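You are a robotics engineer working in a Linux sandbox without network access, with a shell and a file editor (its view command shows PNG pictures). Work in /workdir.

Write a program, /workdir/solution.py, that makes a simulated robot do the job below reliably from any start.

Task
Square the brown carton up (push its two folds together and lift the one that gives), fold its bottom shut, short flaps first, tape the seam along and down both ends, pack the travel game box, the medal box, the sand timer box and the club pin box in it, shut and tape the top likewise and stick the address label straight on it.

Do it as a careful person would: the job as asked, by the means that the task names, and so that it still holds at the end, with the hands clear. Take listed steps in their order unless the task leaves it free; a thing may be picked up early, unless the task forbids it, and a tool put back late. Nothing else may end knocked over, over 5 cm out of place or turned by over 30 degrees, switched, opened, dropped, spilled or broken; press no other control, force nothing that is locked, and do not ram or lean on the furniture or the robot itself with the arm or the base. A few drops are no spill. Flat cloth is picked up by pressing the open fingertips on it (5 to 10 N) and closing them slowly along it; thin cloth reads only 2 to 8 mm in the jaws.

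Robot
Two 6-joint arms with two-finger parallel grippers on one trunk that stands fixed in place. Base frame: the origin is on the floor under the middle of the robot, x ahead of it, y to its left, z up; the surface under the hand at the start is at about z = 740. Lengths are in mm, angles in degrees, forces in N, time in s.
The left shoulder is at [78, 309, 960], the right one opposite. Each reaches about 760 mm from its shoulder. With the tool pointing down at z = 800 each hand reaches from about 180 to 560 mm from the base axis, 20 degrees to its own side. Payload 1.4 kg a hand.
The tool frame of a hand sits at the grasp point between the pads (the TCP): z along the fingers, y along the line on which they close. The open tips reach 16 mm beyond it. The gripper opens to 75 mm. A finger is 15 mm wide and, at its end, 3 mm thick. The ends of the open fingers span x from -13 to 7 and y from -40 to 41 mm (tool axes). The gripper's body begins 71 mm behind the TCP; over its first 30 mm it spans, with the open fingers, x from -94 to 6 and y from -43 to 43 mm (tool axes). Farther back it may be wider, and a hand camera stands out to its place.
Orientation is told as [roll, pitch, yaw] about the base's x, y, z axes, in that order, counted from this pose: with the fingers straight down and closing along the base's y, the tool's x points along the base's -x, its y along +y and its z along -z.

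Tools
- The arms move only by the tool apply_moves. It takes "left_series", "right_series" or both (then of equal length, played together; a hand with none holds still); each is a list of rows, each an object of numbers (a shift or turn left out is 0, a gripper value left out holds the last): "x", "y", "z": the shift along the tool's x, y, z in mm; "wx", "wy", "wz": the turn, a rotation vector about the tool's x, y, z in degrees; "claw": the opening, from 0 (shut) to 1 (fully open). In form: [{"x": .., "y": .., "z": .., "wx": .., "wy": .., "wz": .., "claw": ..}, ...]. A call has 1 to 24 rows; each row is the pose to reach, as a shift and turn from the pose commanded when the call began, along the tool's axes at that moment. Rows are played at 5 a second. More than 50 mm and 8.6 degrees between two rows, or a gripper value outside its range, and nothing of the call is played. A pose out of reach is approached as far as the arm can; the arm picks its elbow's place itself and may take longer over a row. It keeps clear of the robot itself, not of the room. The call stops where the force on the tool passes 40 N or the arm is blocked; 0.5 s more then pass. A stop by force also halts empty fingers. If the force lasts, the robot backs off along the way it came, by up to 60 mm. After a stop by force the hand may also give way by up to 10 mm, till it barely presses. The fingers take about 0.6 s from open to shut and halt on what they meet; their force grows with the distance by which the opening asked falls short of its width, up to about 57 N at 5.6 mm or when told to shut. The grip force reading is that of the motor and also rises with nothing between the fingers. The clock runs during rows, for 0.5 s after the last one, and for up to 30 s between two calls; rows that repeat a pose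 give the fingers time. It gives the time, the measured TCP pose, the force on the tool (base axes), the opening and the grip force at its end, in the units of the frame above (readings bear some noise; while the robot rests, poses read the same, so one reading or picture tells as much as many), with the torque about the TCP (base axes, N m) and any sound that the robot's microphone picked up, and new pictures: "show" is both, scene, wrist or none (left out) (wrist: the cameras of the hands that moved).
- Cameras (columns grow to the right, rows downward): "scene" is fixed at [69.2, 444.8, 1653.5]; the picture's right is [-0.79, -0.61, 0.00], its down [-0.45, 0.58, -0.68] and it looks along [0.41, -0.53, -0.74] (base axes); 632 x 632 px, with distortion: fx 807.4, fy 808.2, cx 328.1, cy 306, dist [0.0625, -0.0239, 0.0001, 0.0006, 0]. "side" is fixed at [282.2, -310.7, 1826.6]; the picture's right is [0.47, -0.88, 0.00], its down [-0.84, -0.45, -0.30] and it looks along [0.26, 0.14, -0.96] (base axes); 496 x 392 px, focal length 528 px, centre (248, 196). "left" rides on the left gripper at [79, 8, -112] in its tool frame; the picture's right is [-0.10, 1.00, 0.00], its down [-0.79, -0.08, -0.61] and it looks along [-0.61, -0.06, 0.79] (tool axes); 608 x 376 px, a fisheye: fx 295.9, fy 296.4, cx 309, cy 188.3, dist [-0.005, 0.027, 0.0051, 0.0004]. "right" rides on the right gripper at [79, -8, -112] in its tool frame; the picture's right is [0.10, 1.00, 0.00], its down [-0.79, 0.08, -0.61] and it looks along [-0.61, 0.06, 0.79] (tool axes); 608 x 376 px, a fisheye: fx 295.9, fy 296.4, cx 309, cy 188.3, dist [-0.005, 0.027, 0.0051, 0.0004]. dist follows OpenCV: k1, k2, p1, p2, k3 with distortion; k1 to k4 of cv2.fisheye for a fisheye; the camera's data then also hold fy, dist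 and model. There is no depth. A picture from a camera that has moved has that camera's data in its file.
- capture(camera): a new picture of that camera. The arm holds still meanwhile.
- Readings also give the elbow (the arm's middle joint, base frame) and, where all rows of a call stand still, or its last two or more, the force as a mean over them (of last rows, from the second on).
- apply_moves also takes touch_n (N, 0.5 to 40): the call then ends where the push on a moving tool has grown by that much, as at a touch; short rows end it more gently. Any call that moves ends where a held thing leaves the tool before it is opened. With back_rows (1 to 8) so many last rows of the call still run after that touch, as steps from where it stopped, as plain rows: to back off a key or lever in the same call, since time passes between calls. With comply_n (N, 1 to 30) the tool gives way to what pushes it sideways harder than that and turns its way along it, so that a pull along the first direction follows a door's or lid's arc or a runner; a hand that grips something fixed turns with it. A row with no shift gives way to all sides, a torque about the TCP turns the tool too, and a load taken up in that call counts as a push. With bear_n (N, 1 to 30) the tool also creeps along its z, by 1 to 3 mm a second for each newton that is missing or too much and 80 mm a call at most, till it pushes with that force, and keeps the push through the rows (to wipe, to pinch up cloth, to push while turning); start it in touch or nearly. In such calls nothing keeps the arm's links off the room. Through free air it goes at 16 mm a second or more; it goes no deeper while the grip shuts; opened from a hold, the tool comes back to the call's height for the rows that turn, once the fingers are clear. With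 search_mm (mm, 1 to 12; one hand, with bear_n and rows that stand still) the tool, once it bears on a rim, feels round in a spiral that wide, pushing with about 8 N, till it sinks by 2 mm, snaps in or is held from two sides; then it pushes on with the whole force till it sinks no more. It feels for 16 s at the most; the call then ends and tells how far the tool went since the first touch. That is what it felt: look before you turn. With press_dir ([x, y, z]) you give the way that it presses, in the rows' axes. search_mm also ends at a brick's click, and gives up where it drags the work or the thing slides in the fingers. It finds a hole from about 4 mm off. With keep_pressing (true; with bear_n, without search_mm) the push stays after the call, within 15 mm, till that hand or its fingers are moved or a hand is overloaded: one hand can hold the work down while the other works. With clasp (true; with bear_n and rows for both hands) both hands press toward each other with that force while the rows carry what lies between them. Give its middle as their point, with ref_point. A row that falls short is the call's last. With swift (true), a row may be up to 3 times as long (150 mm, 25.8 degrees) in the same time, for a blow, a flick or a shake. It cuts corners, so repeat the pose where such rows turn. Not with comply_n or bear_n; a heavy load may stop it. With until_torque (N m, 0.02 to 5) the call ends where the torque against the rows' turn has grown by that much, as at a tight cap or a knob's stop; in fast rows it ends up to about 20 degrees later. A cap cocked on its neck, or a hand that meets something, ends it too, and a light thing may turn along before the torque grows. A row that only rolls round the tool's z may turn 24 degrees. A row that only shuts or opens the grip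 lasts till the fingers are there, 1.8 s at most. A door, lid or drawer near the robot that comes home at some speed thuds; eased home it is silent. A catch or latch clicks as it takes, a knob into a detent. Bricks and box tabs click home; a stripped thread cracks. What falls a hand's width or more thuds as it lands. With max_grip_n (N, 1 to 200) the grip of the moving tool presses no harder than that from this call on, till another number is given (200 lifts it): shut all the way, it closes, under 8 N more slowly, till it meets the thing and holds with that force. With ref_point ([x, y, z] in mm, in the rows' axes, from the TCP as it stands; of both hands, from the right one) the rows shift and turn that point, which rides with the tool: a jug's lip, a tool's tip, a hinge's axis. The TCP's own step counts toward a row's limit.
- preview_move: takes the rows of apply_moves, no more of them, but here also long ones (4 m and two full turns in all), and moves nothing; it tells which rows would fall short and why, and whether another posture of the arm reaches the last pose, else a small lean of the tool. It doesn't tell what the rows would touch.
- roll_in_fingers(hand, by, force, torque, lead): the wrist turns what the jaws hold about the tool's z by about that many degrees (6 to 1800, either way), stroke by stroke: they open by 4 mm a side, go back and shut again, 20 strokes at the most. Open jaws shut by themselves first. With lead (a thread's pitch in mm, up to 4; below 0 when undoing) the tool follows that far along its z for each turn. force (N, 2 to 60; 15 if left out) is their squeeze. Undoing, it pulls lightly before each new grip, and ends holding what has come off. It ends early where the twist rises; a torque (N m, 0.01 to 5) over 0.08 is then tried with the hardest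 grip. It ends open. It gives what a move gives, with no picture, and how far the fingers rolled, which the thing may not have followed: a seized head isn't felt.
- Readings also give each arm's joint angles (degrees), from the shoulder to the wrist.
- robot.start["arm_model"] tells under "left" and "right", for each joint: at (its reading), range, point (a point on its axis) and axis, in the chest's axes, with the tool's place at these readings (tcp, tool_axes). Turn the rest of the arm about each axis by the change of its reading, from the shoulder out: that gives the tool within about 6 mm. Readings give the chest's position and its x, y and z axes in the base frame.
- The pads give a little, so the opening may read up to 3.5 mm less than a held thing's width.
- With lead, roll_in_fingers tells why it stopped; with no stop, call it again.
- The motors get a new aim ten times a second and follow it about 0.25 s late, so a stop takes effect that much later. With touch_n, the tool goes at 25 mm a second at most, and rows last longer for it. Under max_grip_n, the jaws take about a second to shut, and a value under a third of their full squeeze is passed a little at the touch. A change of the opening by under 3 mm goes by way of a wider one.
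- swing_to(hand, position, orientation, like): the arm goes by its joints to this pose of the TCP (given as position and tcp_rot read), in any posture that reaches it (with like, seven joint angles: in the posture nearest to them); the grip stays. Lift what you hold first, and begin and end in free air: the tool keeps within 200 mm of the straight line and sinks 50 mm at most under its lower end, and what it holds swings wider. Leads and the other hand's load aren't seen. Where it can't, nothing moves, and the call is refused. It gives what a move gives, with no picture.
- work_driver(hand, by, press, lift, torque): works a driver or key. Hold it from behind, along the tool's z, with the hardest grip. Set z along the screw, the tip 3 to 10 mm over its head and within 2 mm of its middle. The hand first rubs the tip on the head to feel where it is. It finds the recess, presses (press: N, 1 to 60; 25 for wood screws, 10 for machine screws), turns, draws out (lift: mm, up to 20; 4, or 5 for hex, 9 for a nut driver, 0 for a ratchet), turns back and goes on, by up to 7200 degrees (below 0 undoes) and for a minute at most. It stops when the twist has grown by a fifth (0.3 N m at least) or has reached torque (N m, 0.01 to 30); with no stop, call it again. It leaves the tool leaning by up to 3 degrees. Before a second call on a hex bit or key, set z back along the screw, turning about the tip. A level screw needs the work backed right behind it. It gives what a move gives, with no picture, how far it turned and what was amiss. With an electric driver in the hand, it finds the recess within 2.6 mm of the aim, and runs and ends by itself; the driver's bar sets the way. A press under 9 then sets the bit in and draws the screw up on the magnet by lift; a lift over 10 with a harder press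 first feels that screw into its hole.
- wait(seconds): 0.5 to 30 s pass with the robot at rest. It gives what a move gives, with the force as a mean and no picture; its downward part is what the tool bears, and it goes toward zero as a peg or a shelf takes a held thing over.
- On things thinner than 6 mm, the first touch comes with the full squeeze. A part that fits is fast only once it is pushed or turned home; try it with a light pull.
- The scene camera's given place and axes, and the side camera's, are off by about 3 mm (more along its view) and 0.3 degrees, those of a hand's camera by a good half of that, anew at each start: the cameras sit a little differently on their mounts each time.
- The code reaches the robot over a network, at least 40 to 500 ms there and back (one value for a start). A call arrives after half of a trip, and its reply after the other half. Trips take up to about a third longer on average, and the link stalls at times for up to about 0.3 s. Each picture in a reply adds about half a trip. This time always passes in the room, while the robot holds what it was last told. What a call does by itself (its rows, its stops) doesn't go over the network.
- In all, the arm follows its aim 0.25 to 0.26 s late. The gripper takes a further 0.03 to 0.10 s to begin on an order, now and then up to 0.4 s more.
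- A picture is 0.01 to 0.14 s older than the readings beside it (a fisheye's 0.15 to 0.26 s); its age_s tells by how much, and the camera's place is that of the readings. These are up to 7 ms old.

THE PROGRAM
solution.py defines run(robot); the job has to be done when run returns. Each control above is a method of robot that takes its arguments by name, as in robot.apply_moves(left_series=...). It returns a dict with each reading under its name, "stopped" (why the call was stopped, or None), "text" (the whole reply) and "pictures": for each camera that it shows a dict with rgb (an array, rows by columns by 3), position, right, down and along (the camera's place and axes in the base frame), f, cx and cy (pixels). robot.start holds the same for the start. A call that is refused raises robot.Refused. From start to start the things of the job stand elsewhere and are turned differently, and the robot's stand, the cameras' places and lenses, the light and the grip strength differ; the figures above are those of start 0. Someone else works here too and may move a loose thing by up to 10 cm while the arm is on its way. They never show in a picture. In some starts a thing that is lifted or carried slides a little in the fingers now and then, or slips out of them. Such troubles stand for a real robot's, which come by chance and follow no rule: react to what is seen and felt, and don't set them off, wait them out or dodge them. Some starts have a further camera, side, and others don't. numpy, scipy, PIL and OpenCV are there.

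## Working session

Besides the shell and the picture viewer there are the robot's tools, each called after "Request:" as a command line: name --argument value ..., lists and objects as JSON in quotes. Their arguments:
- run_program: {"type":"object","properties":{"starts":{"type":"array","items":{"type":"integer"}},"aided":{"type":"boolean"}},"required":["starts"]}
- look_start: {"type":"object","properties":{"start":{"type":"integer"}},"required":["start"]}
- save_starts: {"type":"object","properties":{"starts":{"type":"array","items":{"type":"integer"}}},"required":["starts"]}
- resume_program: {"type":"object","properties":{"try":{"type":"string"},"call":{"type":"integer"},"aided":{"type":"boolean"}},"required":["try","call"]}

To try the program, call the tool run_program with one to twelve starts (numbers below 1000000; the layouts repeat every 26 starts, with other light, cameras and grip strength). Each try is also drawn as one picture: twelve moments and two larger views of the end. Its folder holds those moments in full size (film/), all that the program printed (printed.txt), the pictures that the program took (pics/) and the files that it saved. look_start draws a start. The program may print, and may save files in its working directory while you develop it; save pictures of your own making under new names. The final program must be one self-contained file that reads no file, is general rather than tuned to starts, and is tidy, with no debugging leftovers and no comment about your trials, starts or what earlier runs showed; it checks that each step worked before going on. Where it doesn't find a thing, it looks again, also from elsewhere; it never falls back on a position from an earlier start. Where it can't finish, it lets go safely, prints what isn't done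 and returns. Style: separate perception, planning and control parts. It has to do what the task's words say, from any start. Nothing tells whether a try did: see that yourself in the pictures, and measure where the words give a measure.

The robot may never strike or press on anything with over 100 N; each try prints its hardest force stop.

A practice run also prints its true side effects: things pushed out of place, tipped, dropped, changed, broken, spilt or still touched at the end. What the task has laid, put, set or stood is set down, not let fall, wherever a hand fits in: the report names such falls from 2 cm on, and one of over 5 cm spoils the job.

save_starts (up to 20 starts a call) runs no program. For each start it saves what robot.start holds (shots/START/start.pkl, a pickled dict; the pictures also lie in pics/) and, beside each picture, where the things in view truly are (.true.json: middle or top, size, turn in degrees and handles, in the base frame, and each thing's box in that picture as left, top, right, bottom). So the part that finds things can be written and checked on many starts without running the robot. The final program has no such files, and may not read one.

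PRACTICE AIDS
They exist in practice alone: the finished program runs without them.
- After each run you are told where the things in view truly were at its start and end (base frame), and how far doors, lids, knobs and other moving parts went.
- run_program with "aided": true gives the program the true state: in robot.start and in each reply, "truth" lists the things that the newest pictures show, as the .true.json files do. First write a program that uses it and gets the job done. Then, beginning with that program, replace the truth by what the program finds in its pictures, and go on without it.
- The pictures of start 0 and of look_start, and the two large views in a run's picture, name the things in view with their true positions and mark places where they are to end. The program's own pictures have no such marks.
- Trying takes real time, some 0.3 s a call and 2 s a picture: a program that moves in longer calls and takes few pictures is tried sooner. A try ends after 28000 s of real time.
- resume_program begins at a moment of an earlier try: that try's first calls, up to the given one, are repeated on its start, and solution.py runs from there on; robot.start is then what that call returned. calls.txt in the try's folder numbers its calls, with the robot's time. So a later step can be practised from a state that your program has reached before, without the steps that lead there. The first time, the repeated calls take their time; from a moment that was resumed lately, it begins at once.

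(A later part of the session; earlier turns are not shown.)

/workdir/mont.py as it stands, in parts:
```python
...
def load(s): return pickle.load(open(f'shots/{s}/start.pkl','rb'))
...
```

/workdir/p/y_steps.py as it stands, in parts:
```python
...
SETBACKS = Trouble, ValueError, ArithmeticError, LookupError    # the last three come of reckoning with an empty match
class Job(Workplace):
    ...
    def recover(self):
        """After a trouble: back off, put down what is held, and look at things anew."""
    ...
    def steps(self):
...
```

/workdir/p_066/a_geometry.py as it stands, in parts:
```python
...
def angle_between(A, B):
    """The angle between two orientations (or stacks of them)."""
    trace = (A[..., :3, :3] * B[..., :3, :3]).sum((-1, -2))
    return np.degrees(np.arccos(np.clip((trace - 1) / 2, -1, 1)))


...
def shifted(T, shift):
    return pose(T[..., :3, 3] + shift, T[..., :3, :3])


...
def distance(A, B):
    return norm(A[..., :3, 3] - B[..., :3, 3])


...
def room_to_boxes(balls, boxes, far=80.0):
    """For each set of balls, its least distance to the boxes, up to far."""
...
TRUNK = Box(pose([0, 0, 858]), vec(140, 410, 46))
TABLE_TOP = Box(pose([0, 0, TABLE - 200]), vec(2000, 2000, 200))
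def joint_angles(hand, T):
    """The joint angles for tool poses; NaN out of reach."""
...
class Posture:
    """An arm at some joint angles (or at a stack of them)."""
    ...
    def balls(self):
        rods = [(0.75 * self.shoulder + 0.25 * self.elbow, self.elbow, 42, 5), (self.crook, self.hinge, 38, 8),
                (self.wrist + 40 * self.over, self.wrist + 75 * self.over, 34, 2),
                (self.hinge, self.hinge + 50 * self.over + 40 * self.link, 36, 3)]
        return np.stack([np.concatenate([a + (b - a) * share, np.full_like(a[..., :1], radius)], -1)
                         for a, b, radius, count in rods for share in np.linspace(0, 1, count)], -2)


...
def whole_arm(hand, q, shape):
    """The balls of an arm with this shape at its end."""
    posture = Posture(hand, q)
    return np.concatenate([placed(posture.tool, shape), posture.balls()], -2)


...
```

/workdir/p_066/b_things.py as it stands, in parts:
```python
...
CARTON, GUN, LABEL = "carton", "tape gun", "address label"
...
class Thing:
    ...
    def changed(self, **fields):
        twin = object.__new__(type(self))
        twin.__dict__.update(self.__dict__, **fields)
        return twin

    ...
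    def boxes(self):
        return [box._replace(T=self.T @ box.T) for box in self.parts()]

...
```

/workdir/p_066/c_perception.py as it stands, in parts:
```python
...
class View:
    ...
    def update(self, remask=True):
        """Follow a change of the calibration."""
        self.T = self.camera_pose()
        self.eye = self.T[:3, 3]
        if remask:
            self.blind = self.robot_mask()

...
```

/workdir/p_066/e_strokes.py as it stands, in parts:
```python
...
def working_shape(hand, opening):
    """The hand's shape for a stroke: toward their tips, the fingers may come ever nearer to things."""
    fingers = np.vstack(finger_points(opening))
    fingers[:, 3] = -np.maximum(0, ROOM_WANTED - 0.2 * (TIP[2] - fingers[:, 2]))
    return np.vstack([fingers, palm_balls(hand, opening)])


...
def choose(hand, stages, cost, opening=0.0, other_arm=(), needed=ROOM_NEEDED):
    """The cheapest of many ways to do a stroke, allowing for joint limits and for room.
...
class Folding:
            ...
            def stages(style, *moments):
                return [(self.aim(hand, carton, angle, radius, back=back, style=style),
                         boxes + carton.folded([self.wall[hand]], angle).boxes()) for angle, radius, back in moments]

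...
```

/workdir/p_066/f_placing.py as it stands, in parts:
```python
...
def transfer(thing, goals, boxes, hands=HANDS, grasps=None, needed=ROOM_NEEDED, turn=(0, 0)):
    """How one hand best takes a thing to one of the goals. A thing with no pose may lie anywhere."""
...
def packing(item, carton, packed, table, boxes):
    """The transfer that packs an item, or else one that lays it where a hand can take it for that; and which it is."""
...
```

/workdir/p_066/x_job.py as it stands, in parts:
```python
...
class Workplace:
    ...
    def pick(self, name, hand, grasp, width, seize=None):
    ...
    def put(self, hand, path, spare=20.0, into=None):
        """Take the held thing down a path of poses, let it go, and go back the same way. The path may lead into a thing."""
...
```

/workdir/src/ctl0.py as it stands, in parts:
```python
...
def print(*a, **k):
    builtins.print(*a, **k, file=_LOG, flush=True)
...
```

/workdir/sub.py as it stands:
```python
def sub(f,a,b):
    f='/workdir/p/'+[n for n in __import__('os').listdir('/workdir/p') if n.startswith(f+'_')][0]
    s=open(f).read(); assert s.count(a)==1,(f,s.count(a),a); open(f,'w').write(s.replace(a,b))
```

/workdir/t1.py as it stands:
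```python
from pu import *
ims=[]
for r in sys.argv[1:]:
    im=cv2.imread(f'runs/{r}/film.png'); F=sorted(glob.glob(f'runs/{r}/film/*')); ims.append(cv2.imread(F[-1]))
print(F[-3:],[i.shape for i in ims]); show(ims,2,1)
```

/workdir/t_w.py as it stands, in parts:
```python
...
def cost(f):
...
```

```bash
cd /workdir; for s in 200 201 202 203; do echo "--- $s"; grep -E "TROUBLE|FAILED|tape gain|   label " runs/066_start$s/log.txt | cut -c1-220; done; sed -n '/== 10 pack/,$p' runs/066_start201/log.txt | head -50 | cut -c1-200
```

```text
--- 200
[427]    tape gain [70. 77. 79. 80. 86. 85. 78. 84. 83. 76. 76. 69. 69. 65. 66. 61. 67. 62. 66. 64.]
[430]    tape gain [79. 70. 77. 72. 77. 73.]
[899]    tape gain [74. 72. 81. 88. 85. 85. 81. 85. 80. 83. 76. 75. 69. 69. 66. 66. 66. 61. 62. 66.]
[902]    tape gain [62. 64. 61. 64. 61. 64.]
[946]    label in hand 1.0 0.26666666666666666 []
[973]    label (array([ 367.8, -244.2,  848.5]), -51.39855171948415) [] [ 374.  -247.3  848. ] -49.12765057233856
--- 201
[358]    tape gain [nan 45. 50. 46. 53. 45. 53. 48. 55. 49. 58. 52. 58. 52. 59. 54. 61. 54. 63. nan]
[361]    tape gain [78. 73. 78. 71. 79. 71.]
[515] TROUBLE <lambda>:3020 > pack:2894 > shift:2484 > carry:2480 > pick:2410 > approach:2399 the medal box has moved
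[586] TROUBLE <lambda>:3020 > pack:2896 > carry:2480 > pick:2419 the fingers do not get round the sand timer box
[603] TROUBLE <lambda>:3020 > pack:2896 > carry:2480 > pick:2419 the fingers do not get round the sand timer box
[620] TROUBLE <lambda>:3020 > pack:2896 > carry:2480 > pick:2419 the fingers do not get round the sand timer box
[635] TROUBLE <lambda>:3020 > pack:2896 > carry:2480 > pick:2419 the fingers do not get round the sand timer box
[652] TROUBLE <lambda>:3020 > pack:2896 > carry:2480 > pick:2419 the fingers do not get round the sand timer box
[670] TROUBLE <lambda>:3020 > pack:2896 > carry:2480 > pick:2419 the fingers do not get round the sand timer box
[687] TROUBLE <lambda>:3020 > pack:2896 > carry:2480 > pick:2419 the fingers do not get round the sand timer box
[705] TROUBLE <lambda>:3020 > pack:2896 > carry:2480 > pick:2419 the fingers do not get round the sand timer box
[723] FAILED attempt:3001 > <lambda>:3020 > pack:2896 > carry:2480 > pick:2419 Trouble('the fingers do not get round the sand timer box')
--- 202
[391]    tape gain [78. 76. 77. 77. 78. 72. 74. 71. 72. 70. 69. 65. 68. 65. 68. 64. 65. 66. 67. 64.]
[394]    tape gain [53. 52. 52. 53. 50. 52.]
[873]    tape gain [73. 72. 73. 76. 72. 73. 71. 73. 70. 71. 69. 72. 67. 68. 66. 67. 66. 65. 64. 63.]
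[876]    tape gain [68. 67. 67. 65. 66. 66.]
[921]    label in hand 1.0 0.2 []
[947]    label (array([ 386.9, -248.8,  848.7]), -47.55202160940927) [] [ 381.9 -247.3  848. ] -47.83743967646102
--- 203
[29] TROUBLE square:2592 > lay_out:2528 > clear:2500 > shift:2484 > carry:2480 > pick:2410 > approach:2398 > observe:2328 the travel game box is not where it was
[476]    tape gain [77. 83. 76. 82. 74. 80. 72. 78. 73. 75. 70. 71. 71. 66. 67. 63. 65. 64. 66. 62.]
[479]    tape gain [73. 72. 74. 70. 76. 67.]
[954]    tape gain [64. 65. 65. 68. 67. 66. 60. 61. 56. 60. 59. 62. 59. 63. 60. 61. 60. 61. 58. 61.]
[956]    tape gain [66. 66. 66. 66. 65. 66.]
[1005]    label in hand 1.0 0.2 []
[1032]    label (array([ 379. , -251.2,  848.2]), -48.64725735915028) [] [ 375.  -261.5  848. ] -46.60061450837813
[576] == 10 pack the sand timer box t=1110
[576]    packing right True 35 [ 379.9 -242.4  765.5]
[580]    locate 1.3 [264.3 143.8 757. ] 165.6 support 0.99/49 tint 0.92 {}
[580]    truth []
[580]    learnt [264.3 143.8 757. ] 165.6 0.99 []
[581]    close 0.99 [ 0.2 -0.1  0. ]
[585] TEXT ["right hand out of reach, approached as far as the arm can: row 1 (row 1: the arm would meet the robot's body; short by 9.0 mm and 0.0 degrees)"]
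[585]    pick first miss [ -0.1  -0.2 -34.7]
[586] TEXT ["right hand out of reach, approached as far as the arm can: row 1 (row 1: the arm would meet the robot's body; short by 25.0 mm and 0.0 degrees)"]
[586]    pick miss [ -0.   -0.  -35.5]
[586] TROUBLE <lambda>:3020 > pack:2896 > carry:2480 > pick:2419 the fingers do not get round the sand timer box
[589] TEXT ['right hand out of reach, approached as far as the arm can: row 6 (row 6: joint 4 at its end (1 is at the shoulder); short by 12.0 mm and 0.0 degrees)']
[595]    locate 1.3 [ 401.6 -222.7  794. ] -47.5 support 0.86/211 tint 0.89 {'skew': 93, 'near': 0, 'right': -1, 'far': -1, 'left': 3}
[595]    truth [] None 
[595]    learnt [ 402.1 -223.3  794. ] -47.6 0.83 [0, 0, -1, 3]
[595]    packing right True 37 [ 382.6 -246.5  765.5]
[598]    locate 1.3 [265.3 147.3 757. ] 159.0 support 0.81/33 tint 0.80 {}
[598]    truth []
[598]    learnt [265.3 147.3 757. ] 159.0 0.81 []
[599]    close 0.89 [ 0.1 -0.4  2.5]
[602] TEXT ["right hand out of reach, approached as far as the arm can: row 2 (row 2: the arm would meet the robot's body; short by 14.0 mm and 0.0 degrees)"]
[602]    pick first miss [  1.1   1.7 -25.9]
[603] TEXT ["right hand out of reach, approached as far as the arm can: row 1 (row 1: the arm would meet the robot's body; short by 18.0 mm and 0.0 degrees)"]
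[603]    pick miss [  1.1   1.7 -25.9]
[603] TROUBLE <lambda>:3020 > pack:2896 > carry:2480 > pick:2419 the fingers do not get round the sand timer box
[606] TEXT ['right hand out of reach, approached as far as the arm can: row 6 (row 6: joint 4 at its end (1 is at the shoulder); short by 9.0 mm and 0.0 degrees)']
[612]    locate 1.3 [ 402.1 -223.3  794. ] -47.7 support 0.86/215 tint 0.89 {'skew': 93, 'near': 0, 'right': 0, 'far': -1, 'left': 3}
[612]    truth [] None 
[612]    learnt [ 402.6 -224.2  794. ] -47.7 0.83 [0, 0, -1, 3]
[612]    packing right True 38 [ 383.1 -247.3  765.5]
[615]    locate 1.3 [264.  143.7 757. ] 165.7 support 0.99/46 tint 0.92 {}
[615]    truth []
[615]    learnt [263.9 143.8 757. ] 165.7 0.99 []
[616]    close 0.99 [ 0.1 -0.1  0.1]
[619] TEXT ["right hand out of reach, approached as far as the arm can: row 2 (row 2: the arm would meet the robot's body; short by 14.0 mm and 0.0 degrees)"]
[619]    pick first miss [ -0.5  -2.1 -29.1]
[620] TEXT ["right hand out of reach, approached as far as the arm can: row 1 (row 1: the arm would meet the robot's body; short by 20.0 mm and 0.0 degrees)"]
[620]    pick miss [ -0.5  -2.1 -29.1]
[620] TROUBLE <lambda>:3020 > pack:2896 > carry:2480 > pick:2419 the fingers do not get round the sand timer box
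[622] TEXT ['right hand out of reach, approached as far as the arm can: row 6 (row 6: joint 4 at its end (1 is at the shoulder); short by 8.0 mm and 0.0 degrees)']
[628]    locate 1.3 [ 401.5 -223.   794. ] -47.6 support 0.86/214 tint 0.88 {'skew': 92, 'near': -1, 'right': -1, 'far': -1, 'left': 3}
[628]    truth [] None 
[628]    learnt [ 401.9 -223.7  794. ] -47.7 0.83 [-2, -1, -1, 4]
[628]    packing right True 37 [ 382.4 -246.8  765.5]
[631]    locate 1.3 [264.4 143.7 757. ] 165.7 support 1.00/47 tint 0.92 {}
[631]    truth []
[631]    learnt [264.3 143.7 757. ] 165.7 1.00 []
[632]    close 1.00 [ 0.1 -0.   0.1]
[634] TEXT ["right hand out of reach, approached as far as the arm can: row 1 (row 1: the arm would meet the robot's body; short by 6.0 mm and 0.0 degrees)"]
[634]    pick first miss [  0.4   0.7 -28.7]
```

```bash
cd /workdir; cat p/d_planning.py; sed -n '/^TABLE = /,$p' p/a_geometry.py
```

```text
# =============================================================================
# PLANNING: ways through free air
# =============================================================================
class Aim(namedtuple("Aim", "T force point", defaults=[np.zeros(3), TIP])):
    """A true pose of the tool, and the force that it is to put on the world at a point of its own."""

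    def toward(self, other, share):
        """Part of the way to another aim, with the point on a straight line."""
        force, point = (a + share * (b - a) for a, b in zip(self[1:], other[1:]))
        at_point = pose(point)
        return Aim(blend(self.T @ at_point, other.T @ at_point, share) @ inv(at_point), force, point)

    def pressing(self, force):
        return self._replace(force=np.asarray(force, float))

    def off(self, shift):
        """This aim shifted, with no force."""
        return Aim(shifted(self.T, shift), point=self.point)


class NoWay(Trouble):
    """Something stands between an arm and its goal."""


JOINT_WEIGHT = vec(7, 7, 5, 4, 3, 1.7)                          # about the mm that a degree of each joint moves


def route(hand, start, goal, shape, boxes, other_arm, wanted=22.0):
    """Joint angles from start to goal whose straight connections keep clear of the boxes and the other arm."""
    def room(q):                                                # the wrist has to keep off the first joint's axis too
        wrist_out = ((Posture(hand, q).wrist - ARM_BASE[hand]) * level(-SIDE[hand] * q[:, 0])).sum(-1)
        return np.minimum(room_of(hand, q, shape, boxes, other_arm), wrist_out - 50)

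    def length(step):
        return norm(step * JOINT_WEIGHT)

    ends = np.array([start, goal])
    room_at_ends = room(ends)

    def free(a, b):
        q = np.linspace(a, b, int(length(b - a) / 20) + 2)
        needed = np.minimum(wanted, (room_at_ends - 1 + 0.1 * length(q[:, None] - ends)).min(1))
        return all(np.all(room(q[k::4]) >= needed[k::4]) for k in range(min(4, len(q))))

    def straightened(path):
        path = [q for a, b in zip(path, path[1:]) for q in np.linspace(a, b, 3, endpoint=False)] + [goal]
        short, k = [start], 0
        while k < len(path) - 1:
            k = next((j for j in range(len(path) - 1, k + 1, -1) if free(path[k], path[j])), k + 1)
            short.append(path[k])
        return short

    if free(start, goal):
        return [start, goal]
    random = np.random.default_rng(0)
    trees = [[start]], [[goal]]
    for i in range(2000):
        mine, theirs = trees[i % 2], trees[1 - i % 2]
        q = mine[random.integers(len(mine))][-1] + random.normal(size=6) * random.choice([12, 30, 60, 110]) / JOINT_WEIGHT
        if joint_margin(q) < 3:
            continue
        stem, other = (min(tree, key=lambda branch: length(branch[-1] - q)) for tree in (mine, theirs))
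        if free(stem[-1], q):
            mine.append(stem + [q])
            if free(q, other[-1]):
                return straightened(straightened((stem + [q] + other[::-1])[::1 if i % 2 == 0 else -1]))
    raise NoWay(f"the {hand} arm finds no free way")


TABLE = 740.0
TRUNK = Box(pose([0, 0, 858]), vec(140, 410, 46))
TABLE_TOP = Box(pose([0, 0, TABLE - 200]), vec(2000, 2000, 200))


def joint_angles(hand, T):
    """The joint angles for tool poses; NaN out of reach."""
    R, z = T[..., :3, :3], T[..., :3, 2]
    wrist = T[..., :3, 3] + R @ WRIST_IN_TOOL - ARM_BASE[hand]
    azimuth = np.degrees(np.arctan2(wrist[..., 1], wrist[..., 0]))
    out = level(azimuth)
    aside = np.degrees(np.arcsin(np.clip((z * level(azimuth + 90)).sum(-1), -1, 1)))
    pitch = np.degrees(np.arctan2(z[..., 2], (z * out).sum(-1)))
    ahead = norm(wrist[..., :2]) - SHOULDER_OUT - WRIST_LINK * cos(pitch)
    above = wrist[..., 2] - WRIST_LINK * sin(pitch)
    cosine = (ahead ** 2 + above ** 2 - UPPER_ARM ** 2 - FOREARM ** 2) / (2 * UPPER_ARM * FOREARM)
    cosine = np.where((cosine > -1) & (cosine < 1.25), np.minimum(cosine, cos(5.3)), np.nan)     # a near miss stretches the arm
    bend = np.degrees(np.arccos(cosine))
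    upper = np.degrees(np.arctan2(above, ahead) + np.arctan2(FOREARM * sin(bend), UPPER_ARM + FOREARM * cosine))
    unrolled = mix(out, Z, pitch - 90)
    roll = np.degrees(np.arctan2((R[..., 0] * np.cross(z, unrolled)).sum(-1), (R[..., 0] * unrolled).sum(-1)))
    side = SIDE[hand]
    return np.stack([-side * azimuth, 90 - upper, bend + FOREARM_BEND, wrap(upper - bend - FOREARM_BEND - pitch),
                     90 + side * aside, -side * roll], -1)


def joint_margin(q):
    """Degrees left to the nearest joint limit; negative out of reach."""
    return np.nan_to_num(np.minimum(q - JOINT_LOW, JOINT_HIGH - q).min(-1), nan=-90.0)


class Posture:
    """An arm at some joint angles (or at a stack of them)."""

    def __init__(self, hand, q):
        self.side = SIDE[hand]
        out, self.normal = level(-self.side * q[..., 0]), level(90 - self.side * q[..., 0])
        upper = 90 - q[..., 1]
        fore = upper - q[..., 2]
        pitch = fore - q[..., 3]
        self.base = ARM_BASE[hand] + 0 * out
        self.shoulder = self.base + SHOULDER_OUT * out
        self.elbow = self.shoulder + UPPER_ARM * mix(out, Z, upper)
        self.crook = self.elbow + CROOK * mix(out, Z, fore + 90)
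        self.hinge = self.elbow + FOREARM * mix(out, Z, fore + FOREARM_BEND)
        self.link, self.over = mix(out, Z, pitch), mix(out, Z, pitch + 90)
        self.wrist = self.hinge + WRIST_LINK * self.link
        z = mix(self.link, self.normal, self.side * (q[..., 4] - 90))
        R = axes(z, x=mix(-self.over, np.cross(self.over, z), -self.side * q[..., 5]))
        self.tool = pose(self.wrist - R @ WRIST_IN_TOOL, R)

    def joint_lines(self):
        """A point on each joint's axis, and that axis."""
        points = [self.base, self.shoulder, self.elbow, self.hinge, self.wrist, self.wrist]
        lines = [-self.side * Z + 0 * self.base, self.normal, self.normal, self.normal, self.side * self.over,
                 -self.side * self.tool[..., :3, 2]]
        return np.stack(points, -2), np.stack(lines, -2)

    def levers(self, point):
        """How far a point of the tool moves for each radian of each joint."""
        points, lines = self.joint_lines()
        return np.cross(lines, apply(self.tool, point)[..., None, :] - points)

    def balls(self):
        rods = [(0.75 * self.shoulder + 0.25 * self.elbow, self.elbow, 42, 5), (self.crook, self.hinge, 38, 8),
                (self.wrist + 40 * self.over, self.wrist + 75 * self.over, 34, 2),
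                (self.hinge, self.hinge + 50 * self.over + 40 * self.link, 36, 3)]
        return np.stack([np.concatenate([a + (b - a) * share, np.full_like(a[..., :1], radius)], -1)
                         for a, b, radius, count in rods for share in np.linspace(0, 1, count)], -2)


# A finger that closes toward -y, in slices: z, least x, greatest x, thickness.
FINGER_SLICES = [(17, -7, 4, 3), (8, -14, 4.5, 5.5), (0, -20, 5, 8), (-12, -31, 5.5, 11.5), (-25, -42, 6, 15),
                 (-35, -56, 7, 18), (-45, -70, 7.5, 21), (-54, -94, 8, 24)]
FINGER = np.vstack([rod((x0, y, z), (x1, y, z), 0, 21) for z, x0, x1, thick in FINGER_SLICES for y in (0, thick)])
RAIL = rod((-86, 0, -68), (0, 0, -68), 8, 22)
PALM = np.vstack([rod((x, -33, -76), (x, 33, -76), 12, 22) for x in (-83, -56, -30, -3)]
                 + [rod((-44, 0, -112), (-44, 0, -185), 30, 25), rod((-10, 0, -120), (65, 0, -120), 7, 15)])
MIRROR = vec(1, -1, 1, 1)


def finger_points(opening):
    finger = FINGER + [0, opening / 2, 0, 0]
    return finger, finger * MIRROR


def palm_balls(hand, opening):
    rail = RAIL + [0, max(35.0, opening / 2 + 16), 0, 0]
    return np.vstack([rail, rail * MIRROR, PALM, [[85, 8 * SIDE[hand], -117, 17]]])


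def hand_balls(hand, opening):
    """The hand's shape in its tool frame."""
    return np.vstack([*finger_points(opening), palm_balls(hand, opening)])


def whole_arm(hand, q, shape):
    """The balls of an arm with this shape at its end."""
    posture = Posture(hand, q)
    return np.concatenate([placed(posture.tool, shape), posture.balls()], -2)


def room_of(hand, q, shape, boxes, other_arm=()):
    """For each row of joint angles, the least distance of the arm from boxes, from itself and from the other arm."""
    balls = whole_arm(hand, q, shape)
    end, upper_arm = balls[:, :len(shape)][:, shape[:, 3] > 0], balls[:, len(shape):len(shape) + 5]
    gaps = norm(end[:, :, None, :3] - upper_arm[:, None, :, :3]) - end[:, :, None, 3] - upper_arm[:, None, :, 3]
    room = np.minimum(gaps.min((1, 2)) - 6, room_to_balls(end, rod(ARM_BASE[hand] - 60 * Z, ARM_BASE[hand] + 20 * Z, 66, 20)))
    if len(other_arm):
        room = np.minimum(room, room_to_balls(balls, other_arm) - 8)
    return np.minimum(room, room_to_boxes(balls, boxes))
```

```bash
cd /workdir; sed -n 1,200p p/f_placing.py
```

```text
# =============================================================================
# PLANNING: picking and placing
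# =============================================================================
TAPING_GRASP = pose([-57, -17, -1], axes(mix(-Z, X, 30), y=-Y))
Grasps = namedtuple("Grasps", "T cost width")                   # poses of the tool in a thing's frame
Goals = namedtuple("Goals", "paths cost")                       # for each goal, a thing's poses on its way down
Transfer = namedtuple("Transfer", "hand grasp width path cost seize")      # the fingers close at seize, and then hold at grasp
ASKEW = sorted(itertools.product((0, -10, 10, -20, 20), repeat=2), key=lambda pair: abs(pair[0]) + 1.2 * abs(pair[1]))[:-4]


def grasps_of(thing):
    """From above, leaning about the line on which the fingers close; the gun by its handle, close to its weight."""
    if isinstance(thing, Gun):
        lean, flip = grid(range(20, 51, 5), (-1, 1))
        on_edge = abs(thing.rest[2, 2]) < 0.5
        R = thing.rest[:3, :3].T @ axes(mix(-Z, X, lean), y=np.multiply.outer(flip, Y))
        T = pose(vec(-50, -17, 0) + (8 if on_edge else -3) * thing.rest[2, :3], R)
        return Grasps(T, np.abs(lean - 28) / 5, np.full(len(T), Gun.HANDLE_HEIGHT if on_edge else Gun.HANDLE_WIDTH))
    depths = sorted({16, np.clip(thing.size[2] - 8, 16, 26)})
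    turn, lean, offset, depth = grid((0, 90, 180, 270), range(-55, 56, 5), range(-22, 23, 11), depths)
    width, length = thing.size[np.int32(turn % 180 == 0)], thing.size[np.int32(turn % 180 != 0)]
    ahead = np.clip(offset + 8 * sin(lean), 14 - length / 2, length / 2 - 14)
    tips = ahead[:, None] * level(turn) + (thing.size[2] / 2 - depth)[:, None] * Z
    T = reach(tips, axes(mix(-Z, level(turn), lean), y=level(turn + 90))).T
    cost = np.abs(lean) / 6 + np.abs(offset) * 14 / length + np.maximum(0, width - 53) * 2 + (depths[-1] - depth) * 0.6
    return Grasps(T[width < 62], cost[width < 62], width[width < 62])


def askew(T, twist, tilt):
    """Grasps with the hand turned about its fingertips. As the fingers close, they turn the thing to match."""
    R = turned(Z, twist) @ Rotation.from_rotvec(tilt * np.cross(T[:, :3, 1], Z), degrees=True).as_matrix() @ T[:, :3, :3]
    return reach(T[:, :3, 3] + T[:, :3, :3] @ TIP, R).T


def body(thing):
    """Balls that stand for a thing, in its own frame."""
    if isinstance(thing, Gun):
        return Gun.BALLS
    radius = max(thing.parts()[0].half[2], 8.0)
    x, y = grid(*[np.linspace(-h, h, int(h / 9) + 2) for h in thing.parts()[0].half[:2] - radius + 3])
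    return np.column_stack([x, y, 0 * x, 0 * x + radius])


def onto_table(places, cost):
    return Goals(np.stack([shifted(places, 45 * Z), places], 1), cost)


def transfer(thing, goals, boxes, hands=HANDS, grasps=None, needed=ROOM_NEEDED, turn=(0, 0)):
    """How one hand best takes a thing to one of the goals. A thing with no pose may lie anywhere."""
    grasps = grasps or grasps_of(thing)
    seizes = askew(grasps.T, *turn)
    lifts = [] if thing.T is None else [thing.T, shifted(thing.T, 45 * Z)]

    def plan(option):
        hand, width = option
        reachable = grasps.width == width
        for T in lifts:
            q = joint_angles(hand, T @ seizes)
            reachable &= joint_margin(q) > MARGIN_NEEDED
            if reachable.any():
                reachable[reachable] = room_of(hand, q[reachable], working_shape(hand, width + 8), boxes) > needed
        k, g = (index.astype(int) for index in grid(np.flatnonzero(reachable), range(len(goals.paths))))
        if not len(k):
            raise Trouble(f"the {hand} hand has no reach")
        stages = [(Aim(T @ grasps.T[k]), boxes) for T in np.swapaxes(goals.paths[g], 0, 1)[::-1]]
        stages += [(Aim(T @ seizes[k]), boxes) for T in lifts]
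        stretch = sum(np.maximum(0, 60 - np.nan_to_num(joint_angles(hand, aim.T)[:, 2])) for aim, _ in (stages[0], stages[-1]))
        choice = choose(hand, stages, grasps.cost[k] + goals.cost[g] + stretch / 4, width + 8, needed=needed)
        k, g = k[choice.index], g[choice.index]
        return Transfer(hand, grasps.T[k], width, goals.paths[g], choice.cost, seizes[k])

    return cheapest(itertools.product(hands, set(grasps.width)), plan)[1]


def any_transfer(thing, goals, boxes, hands=HANDS):
    """A transfer; if the thing is hard to get at, one that takes it askew."""
    return cheapest(ASKEW, lambda turn: transfer(thing, goals, boxes, hands, turn=turn), enough=1)[1]


def free_places(thing, xs, ys, yaws, table, boxes, room):
    """Level poses at which a thing would lie on bare table, clear of some boxes; and how clear."""
    x, y, yaw = grid(xs, ys, yaws)
    T = pose(np.column_stack([x, y, 0 * x + TABLE + thing.rise]), turned(Z, yaw))
    balls = placed(T, body(thing))
    rim = balls[..., :3] + (balls[..., 3:] + 12) * unit(balls[..., :3] - T[:, None, :3, 3])
    T, balls = T[table.holds(rim)], balls[table.holds(rim)]
    clear = room_to_boxes(balls, [box for box in boxes if box is not TABLE_TOP])
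    return T[clear > room], clear[clear > room]


def suited(places, hand, grasp, opening, boxes, count):
    """Of some places, those at which a hand can use a grasp with the most ease."""
    q = joint_angles(hand, places @ grasp)
    margin = np.minimum(joint_margin(q), joint_margin(joint_angles(hand, shifted(places @ grasp, 70 * Z))))
    places, q, margin = (values[margin > MARGIN_NEEDED + 4] for values in (places, q, margin))
    if not len(places):
        raise Trouble("there is no free place in reach")
    room = room_of(hand, q, working_shape(hand, opening), [box for box in boxes if box is not TABLE_TOP])
    cost = np.maximum(0, 25 - margin) + 3 * np.maximum(0, ROOM_WANTED - room)
    best = np.argsort(cost)[:count]
    return places[best], cost[best]


def parking(item, table, boxes, keep_out):
    """A transfer that takes an item out of some zones, or else nearer to where both hands get at it."""
    def plan(zones):
        places, room = free_places(item, range(260, 680, 20), range(-60, 420, 20), range(0, 360, 30), table, boxes + zones, 16)
        away = norm(places[:, :2, 3] - [390, 130])
        cost = away / 15 + np.maximum(0, 32 - room) + np.maximum(0, places[:, 0, 3] - 560) / 5 + angle_between(places, item.T) / 60
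        cost[(away > norm(item.centre[:2] - [390, 130]) - 50) & (not zones)] = np.inf
        best = np.argsort(cost)[:200 if zones else 2000:2 if zones else 13]
        return any_transfer(item, onto_table(places[best], cost[best]), boxes)

    return cheapest([[box._replace(half=box.half - [8, 8, 0]) for box in keep_out], []], plan, enough=1)[1]


def turning_gun(gun, table, boxes, keep_out):
    """A transfer that lays the gun so that the right hand can take it for taping."""
    places, _ = free_places(gun, range(380, 620, 30), range(-720, -400, 25), range(10, 100, 8), table, boxes + keep_out, 20)
    places, cost = suited(places, "right", TAPING_GRASP, 50, boxes, 150)
    cost = cost + distance(places, gun.T) / 40 + angle_between(places, gun.T) / 10
    return any_transfer(gun, onto_table(places, cost), boxes, ["right"])


def righting(gun, table, boxes):
    """A transfer that sets a fallen gun down so far over that it settles on its next side."""
    flat, paths, costs = Gun.fallen(-Z, 0, 0, 0), [], []
    places, room = free_places(flat, range(360, 620, 30), range(-740, -400, 30), range(0, 360, 15), table, boxes, 25)
    places, room = places[np.argsort(-room)[:400]], np.sort(room)[::-1][:400]
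    hub_side = np.sign(gun.rest[1, 2])
    for roll in (78, -78) if gun.rest[2, 2] < -0.5 else hub_side * vec(38, 50):
        R = rotation(roll * X)
        tilted = gun.changed(T=pose(R=R) @ gun.rest)
        ends = shifted(places @ tilted.T, (tilted.rise - flat.rise) * Z)
        paths.append(np.stack([shifted(ends, 45 * places[:, :3, :3] @ R[:, 2] + 15 * Z), ends], 1))
        costs.append(np.maximum(0, 70 - room) / 5 + distance(places, gun.T) / 30 + angle_between(ends, gun.T) / 20)
    return any_transfer(gun, Goals(np.vstack(paths), np.concatenate(costs)), boxes, ["right"])


def homing(gun, home, boxes):
    """A transfer that lays the gun at its own place, or close to it."""
    x, y, yaw = grid(range(-20, 21, 10), range(-20, 21, 10), range(-18, 19, 6))
    places = home.T @ pose(np.column_stack([x, y, 0 * x]), turned(Z, yaw))
    return any_transfer(gun, onto_table(places, np.hypot(x, y) / 2 + np.abs(yaw)), boxes, ["right"])


# Where each item goes: what it lies on, and its place across the carton. All keep to the middle of its length,
# out of the short flaps' way.
SLOTS = {"travel game box": (None, 31.0), "medal box": ("travel game box", 34.0),
         "sand timer box": (None, -30.0), "club pin box": ("sand timer box", -30.0)}


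def into_carton(item, carton, packed):
    """Goals in an item's slot. The hand comes down in the middle and swings the item out toward the long wall."""
    below, across = SLOTS[item.name]
    aside = {name: apply(inv(carton.T), other.centre)[1] for name, other in packed.items()}
    if below in packed:
        across = np.clip(across, *(aside[below] + (packed[below].size[1] / 2 - 15) * vec(-1, 1)))
        across = np.clip(across, SLOTS[item.name][1] - 12, SLOTS[item.name][1] + 12)
    floor = max([TABLE + 2 * BOARD] + [other.centre[2] + other.rise for name, other in packed.items()
                                       if abs(aside[name] - across) < (other.size[1] + item.size[1]) / 2 - 6])
    along, inset, tilt = grid((0, 4, 8), (0, 3, 6), (0, 5, 10, 14))
    side, rise = np.sign(across), floor + item.size[2] / 2 + item.size[1] / 2 * sin(tilt)
    over = carton.lid + FLAP + 12 - floor
    path = []
    shares = (0, 0, 0.45, 0.9, 1) if side > 0 else (0, 0.3, 0.9, 1, 1)       # the near side is filled last
    for up, share, ease in zip(over * vec(1, 0.7, 0.43, 0.19, 0), shares, (8, 0, 0, 0, 0)):
        p = lid_point(carton, along, (across - side * inset) * share) * [1, 1, 0] + np.multiply.outer(rise + up, Z)
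        path.append(pose(p, carton.T[:3, :3] @ turned(X, side * tilt * share + ease)))
    return Goals(np.stack(path, 1), along / 2 + 2.2 * inset + tilt / 2)


def packing(item, carton, packed, table, boxes):
    """The transfer that packs an item, or else one that lays it where a hand can take it for that; and which it is."""
    goals, grasps = into_carton(item, carton, packed), grasps_of(item)
    grasps = Grasps(*(field[grasps.width == item.size[1]] for field in grasps))
    about = boxes + carton.boxes()
    ideal = transfer(item.changed(T=None), goals, about, grasps=grasps, needed=0)
    try:
        direct = transfer(item, goals, about, grasps=grasps, needed=0)
        if direct.cost < ideal.cost + 14:
            return direct, True
    except Trouble:
        pass
    places, _ = free_places(item, range(240, 560, 20), range(-420, 200, 20), range(0, 360, 15), table, about, 25)
    places, cost = suited(places[places[:, 1, 3] > min(item.centre[1], 0) - 120], ideal.hand, ideal.grasp, 75, about, 120)
    return any_transfer(item, onto_table(places, cost), about), False


class Labelling:
    """The left hand takes the label by its free end and lays it on the near flap; the right one presses it on."""

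    BITE, OPENING, ACROSS = 16.0, 22.0, -40.0

    def __init__(self, label, carton, boxes):
        options = grid(range(-40, 41, 10), range(15, 36, 5), (-1, 1))
        about = boxes + carton.boxes()
        stages = [(self.take(label.T, back, options), about) for back in (0, 45)]
        stages += [(self.take(shifted(label.T, 60 * Z), 30, options), about), (self.lay(carton, 8, style=options), about)]
        choice = choose("left", stages, np.abs(options[0]) / 2 + np.abs(options[1] - 20), self.OPENING, needed=2)
```

```bash
cd /workdir; sed -n '/^def choose/,/^def cheapest/p' p/e_strokes.py; sed -n '/^def cheapest/,/^$/p' p/e_strokes.py; grep -h "meet the robot" runs/0[56]*/log.txt | cut -c1-40 | wc -l; grep -l "meet the robot" runs/0[56]*/log.txt; grep -n "ARM_BASE =\|^ROOM_\|^MARGIN\|^UPPER_ARM\|^SHOULDER\|^JOINT_LOW" p/*.py; cat > t_201.py <<'EOF'
from pu import *
def unp(o):
    if isinstance(o,tuple) and o and isinstance(o[0],str) and o[0]=="@obj":
        t=object.__new__(globals()[o[1]]); t.__dict__.update(unp(o[2])); return t
    if isinstance(o,tuple) and o and isinstance(o[0],str) and o[0]=="@nt": return globals()[o[1]](*unp(o[2]))
    if isinstance(o,dict): return {k:unp(v) for k,v in o.items()}
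    if isinstance(o,(list,tuple)): return type(o)(unp(v) for v in o)
    return o
np.set_printoptions(precision=0,suppress=True,linewidth=200)
S=pickle.load(open('runs/066_start201/steps.pkl','rb')); st=unp(S[576][1])
job=object.__new__(Job); job.__dict__.update(st); name='sand timer box'
tr,final=packing(job.things[name],job.carton,job.packed,job.table,job.boxes(name,CARTON))
print(tr.hand,final,tr.cost)
for up in (50,36,25,0):
    T=shifted(job.things[name].T@tr.seize,up*Z); q=joint_angles('right',T); P=Posture('right',q)
    sh=working_shape('right',tr.width+8); B=whole_arm('right',q,sh)
    print(up,q,'elbow',P.elbow,'hinge',P.hinge,'wrist',P.wrist,'z',T[:3,2]*10, 'trunk',room_to_boxes(B,[TRUNK]).round(), 'arm', [int(room_to_boxes(b[None],[TRUNK])) for b in P.balls()])
EOF
OMP_NUM_THREADS=1 timeout 200 python3 t_201.py; python3 t1.py 066_start200 066_start202 066_start203
```

```text
def choose(hand, stages, cost, opening=0.0, other_arm=(), needed=ROOM_NEEDED):
    """The cheapest of many ways to do a stroke, allowing for joint limits and for room.

    Each stage is an aim, which holds one pose for each way, and the boxes that are about then. The result also has
    the arm's balls at each stage, and other_arm is the same of the other arm.
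    """
    q = joint_angles(hand, np.stack([aim.T for aim, _ in stages], 1))
    margin = joint_margin(q).min(1)
    cost = np.where(margin > MARGIN_NEEDED, cost + 1.5 * np.maximum(0, MARGIN_WANTED - margin), np.inf)
    order, shape = np.argsort(cost)[:np.isfinite(cost).sum()], working_shape(hand, opening)
    best, least = None, np.inf
    for first in range(0, len(order), 60):
        ways = order[first:first + 60]
        room = np.full(len(ways), ROOM_WANTED)
        for k, (_, boxes) in enumerate(stages):
            open_ = (room > needed) & (cost[ways] + 3 * (ROOM_WANTED - room) < least)
            ways, room = ways[open_], room[open_]
            if len(ways):
                room = np.minimum(room, room_of(hand, q[ways, k], shape, boxes, other_arm[k % len(other_arm)] if len(other_arm) else ()))
        for way, total in zip(ways, np.where(room > needed, cost[ways] + 3 * (ROOM_WANTED - room), np.inf)):
            best, least = (way, total) if total < least else (best, least)
    if best is None:
        raise Trouble(f"the {hand} hand has no room or no reach")
    #D LAST.append((hand, int(least), int(margin[best]), int(min(room_of(hand, q[best, k][None], shape, b, other_arm[k % len(other_arm)] if len(other_arm) else ())[0] for k, (_, b) in enumerate(stages)))))
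    return Choice(best, least, whole_arm(hand, q[best], hand_balls(hand, opening)))


def cheapest(options, plan, enough=None):
def cheapest(options, plan, enough=None):
    """The option whose plan costs least, and that plan. The search may end once there are enough plans."""
    plans, trouble = [], Trouble("there is no way to do it")
    for option in options:
        try:
            plans.append((option, plan(option)))
        except Trouble as failure:
            trouble = failure
        if len(plans) == enough:
            break
    if not plans:
        raise trouble
    return min(plans, key=lambda pair: pair[1].cost)

25
runs/058_start110/log.txt
runs/058_start125/log.txt
runs/066_start201/log.txt
p/a_geometry.py:181:ARM_BASE = {hand: vec(60, 300 * side, 960) for hand, side in SIDE.items()}
p/a_geometry.py:182:SHOULDER_OUT, UPPER_ARM, WRIST_LINK, CROOK = 20.0, 264.0, 74.0, 60.0
p/a_geometry.py:185:JOINT_LOW, JOINT_HIGH = vec(-148, -88, 18, -88, 2, -118), vec(173, 118, 175, 88, 178, 118)
p/e_strokes.py:8:ROOM_WANTED, ROOM_NEEDED, MARGIN_WANTED, MARGIN_NEEDED = 14.0, 5.0, 16.0, 4.0
right True 34.91313715786613
50 [ 69.  56.  58.  67.  80. -97.] elbow [ 146.  -76. 1106.] hinge [ 235.  155. 1060.] wrist [235. 154. 986.] z [ -2.   0. -10.] trunk 17.0 arm [50, 77, 80, 80, 80, 80, 80, 80, 80, 80, 80, 80, 80, 80, 80, 80, 80, 80]
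36 [ 69.  57.  59.  64.  80. -97.] elbow [ 147.  -74. 1103.] hinge [ 235.  155. 1046.] wrist [235. 154. 972.] z [ -2.   0. -10.] trunk 17.0 arm [49, 76, 80, 80, 80, 80, 80, 80, 80, 80, 80, 80, 80, 80, 80, 80, 80, 80]
25 [ 69.  58.  60.  63.  80. -97.] elbow [ 148.  -72. 1099.] hinge [ 235.  155. 1035.] wrist [235. 154. 961.] z [ -2.   0. -10.] trunk 17.0 arm [48, 75, 80, 80, 80, 80, 80, 80, 80, 80, 80, 80, 80, 80, 80, 80, 80, 80]
0 [ 69.  60.  62.  59.  80. -97.] elbow [ 149.  -67. 1091.] hinge [ 235.  155. 1010.] wrist [235. 154. 936.] z [ -2.   0. -10.] trunk 17.0 arm [46, 71, 80, 80, 80, 80, 80, 80, 80, 80, 80, 80, 80, 79, 80, 80, 80, 80]
['runs/066_start203/film/09_1513s.png', 'runs/066_start203/film/10_1587s.png', 'runs/066_start203/film/11_1649s.png'] [(400, 640, 3), (400, 640, 3), (400, 640, 3)]
```

View /workdir/view/a.jpg

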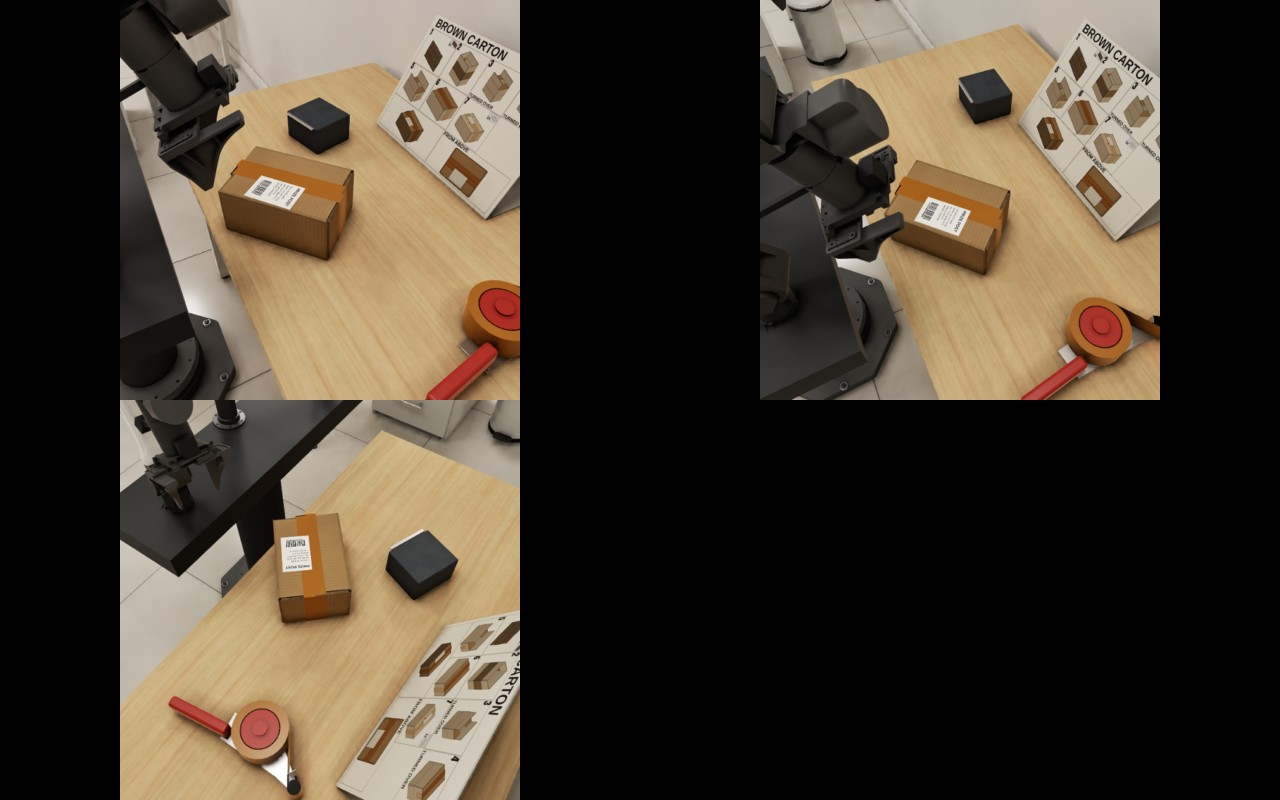

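```bash
cd /workdir; grep -n "TRUNK" p/*.py | cut -c1-150; sed -n '/^class Thing/,/def parts/p' p/b_things.py | head -40; grep -h -B3 "meet the robot" runs/058_start1{10,25}/log.txt | grep -v "meet the robot" | cut -c1-120 | head -8
python3 - <<'EOF'
from sub import sub
sub('m','''        self.reading, self.sounds = robot.start, ""
''','''        self.reading, self.sounds = robot.start, ""
        self.cramped = False                                    # whether the robot has kept an arm off its body
''')
sub('m','''        if stopped or "out of reach" in text:
''','''        self.cramped |= "robot's body" in text
        if stopped or "out of reach" in text:
''')
sub('x','''        self.homes = {}                                         # things as they lay when they were first taken
''','''        self.homes = {}                                         # things as they lay when they were first taken
        self.leeway = 0.0                                       # more room to be kept from the trunk
''')
sub('x','''        return [TRUNK, TABLE_TOP] + self''','''        return [TRUNK._replace(half=TRUNK.half + self.leeway), TABLE_TOP] + self''')
sub('x','''        self.pick(name, transfer.hand, transfer.grasp, transfer.width, transfer.seize)
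        self.put(transfer.hand, transfer.path, **options)
''','''        grasp = transfer.hand, self.things[name].T @ transfer.seize
        try:
            self.pick(name, transfer.hand, transfer.grasp, transfer.width, transfer.seize)
            self.put(transfer.hand, transfer.path, **options)
        except Trouble:
            self.things[name] = self.things[name].changed(failed_grasps=(*self.things[name].failed_grasps, grasp))
            raise
''')
sub('f','''        choice = choose(hand, stages, grasps.cost[k] + goals.cost[g] + stretch / 4, width + 8, needed=needed)
''','''        again = sum(np.maximum(0, 30 - angle_between(T, stages[-2][0].T) / 2 - distance(T, stages[-2][0].T) / 2)
                    for other, T in thing.failed_grasps if lifts and other == hand)
        choice = choose(hand, stages, grasps.cost[k] + goals.cost[g] + stretch / 4 + again, width + 8, needed=needed)
''')
sub('y','''        for _ in range(8):
            try:
                return step()
''','''        self.leeway = 0.0
        for _ in range(8):
            self.arms.cramped = False
            try:
                return step()
''')
sub('y','''                with contextlib.suppress(*SETBACKS):
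                    self.recover()
        return step()
''','''                self.leeway = self.leeway + 15 if self.arms.cramped else 0.0
                with contextlib.suppress(*SETBACKS):
                    self.recover()
        return step()
''')
EOF
```

```text
p/a_geometry.py:189:TRUNK = Box(pose([0, 0, 858]), vec(140, 410, 46))
p/e_strokes.py:93:    wide = [box._replace(half=box.half + 30) for box in boxes if box is not TRUNK] + [TRUNK]
p/x_job.py:10:UNSEEN = [TRUNK, Box(pose([0, 0, TABLE]), vec(2000, 2000, 100)), Box(pose([1150, 0, TABLE]), vec(500, 2000, 300))]
p/x_job.py:41:        return [TRUNK, TABLE_TOP] + self.table.walls + self.screens(*without)
class Thing:
    """A pose, and the angles of whatever bends."""

    WEIGHT, MASS_CENTRE = 0.6, np.zeros(3)
    LEAST_SUPPORT = 0.5                                         # the share of its outline that a match must show
    rest = np.eye(4)                                            # how it is turned from lying as it should

    def __init__(self, T, angles=None):
        self.T, self.angles = T, angles or {}

    def changed(self, **fields):
        twin = object.__new__(type(self))
        twin.__dict__.update(self.__dict__, **fields)
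        return twin

    def bent(self, angles):
        return self.changed(angles={**self.angles, **angles})

    def nudged(self, steps):
        """The thing after small steps along or about its level axes (RIGID) and of its angles."""
        motion = [steps.get(key, 0.0) for key in RIGID]
        thing = self.bent({key: self.angles[key] + step for key, step in steps.items() if key not in RIGID})
        thing.T = self.T @ inv(self.rest) @ pose(motion[:3], rotation(motion[3:])) @ self.rest
        return thing

    @property
    def centre(self):
        return self.T[:3, 3]

    @property
    def yaw(self):
        return heading(self.T[:3, 0])

    def spread(self, loose=()):
        """What may differ from a good guess, and by how much."""
        return {"x": 15.0, "y": 15.0, "rz": 8.0, **dict.fromkeys(loose, 5.0)}

    def parts(self):
[679]    truth [ 400.5 -224.   792. ] -48.0 ftf0 kbf90 ktf0 kw93 lbf90 ltf0 lw87 rtf0 rw87
[679]    learnt [ 405.6 -223.6  794. ] -47.2 0.94 [-1, 1, 1, -1]
[679]    packing left False 20 [360.   0. 757.]
--
[932]    locate 1.3 [ 392.9 -225.7  794. ] -47.8 support 0.94/307 tint 0.96 {'skew': 92, 'left': 97, 'near': 1, 'right':
[932]    truth [ 384.5 -231.   792. ] -49.0 fbf90 ftf0 kbf90 ktf-1 kw92 lbf90 ltf94 lw88 rbf90 rtf0 rw88
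[932]    learnt [ 393.1 -225.8  794. ] -47.5 0.94 [1, 1, 1, 97]
--
```

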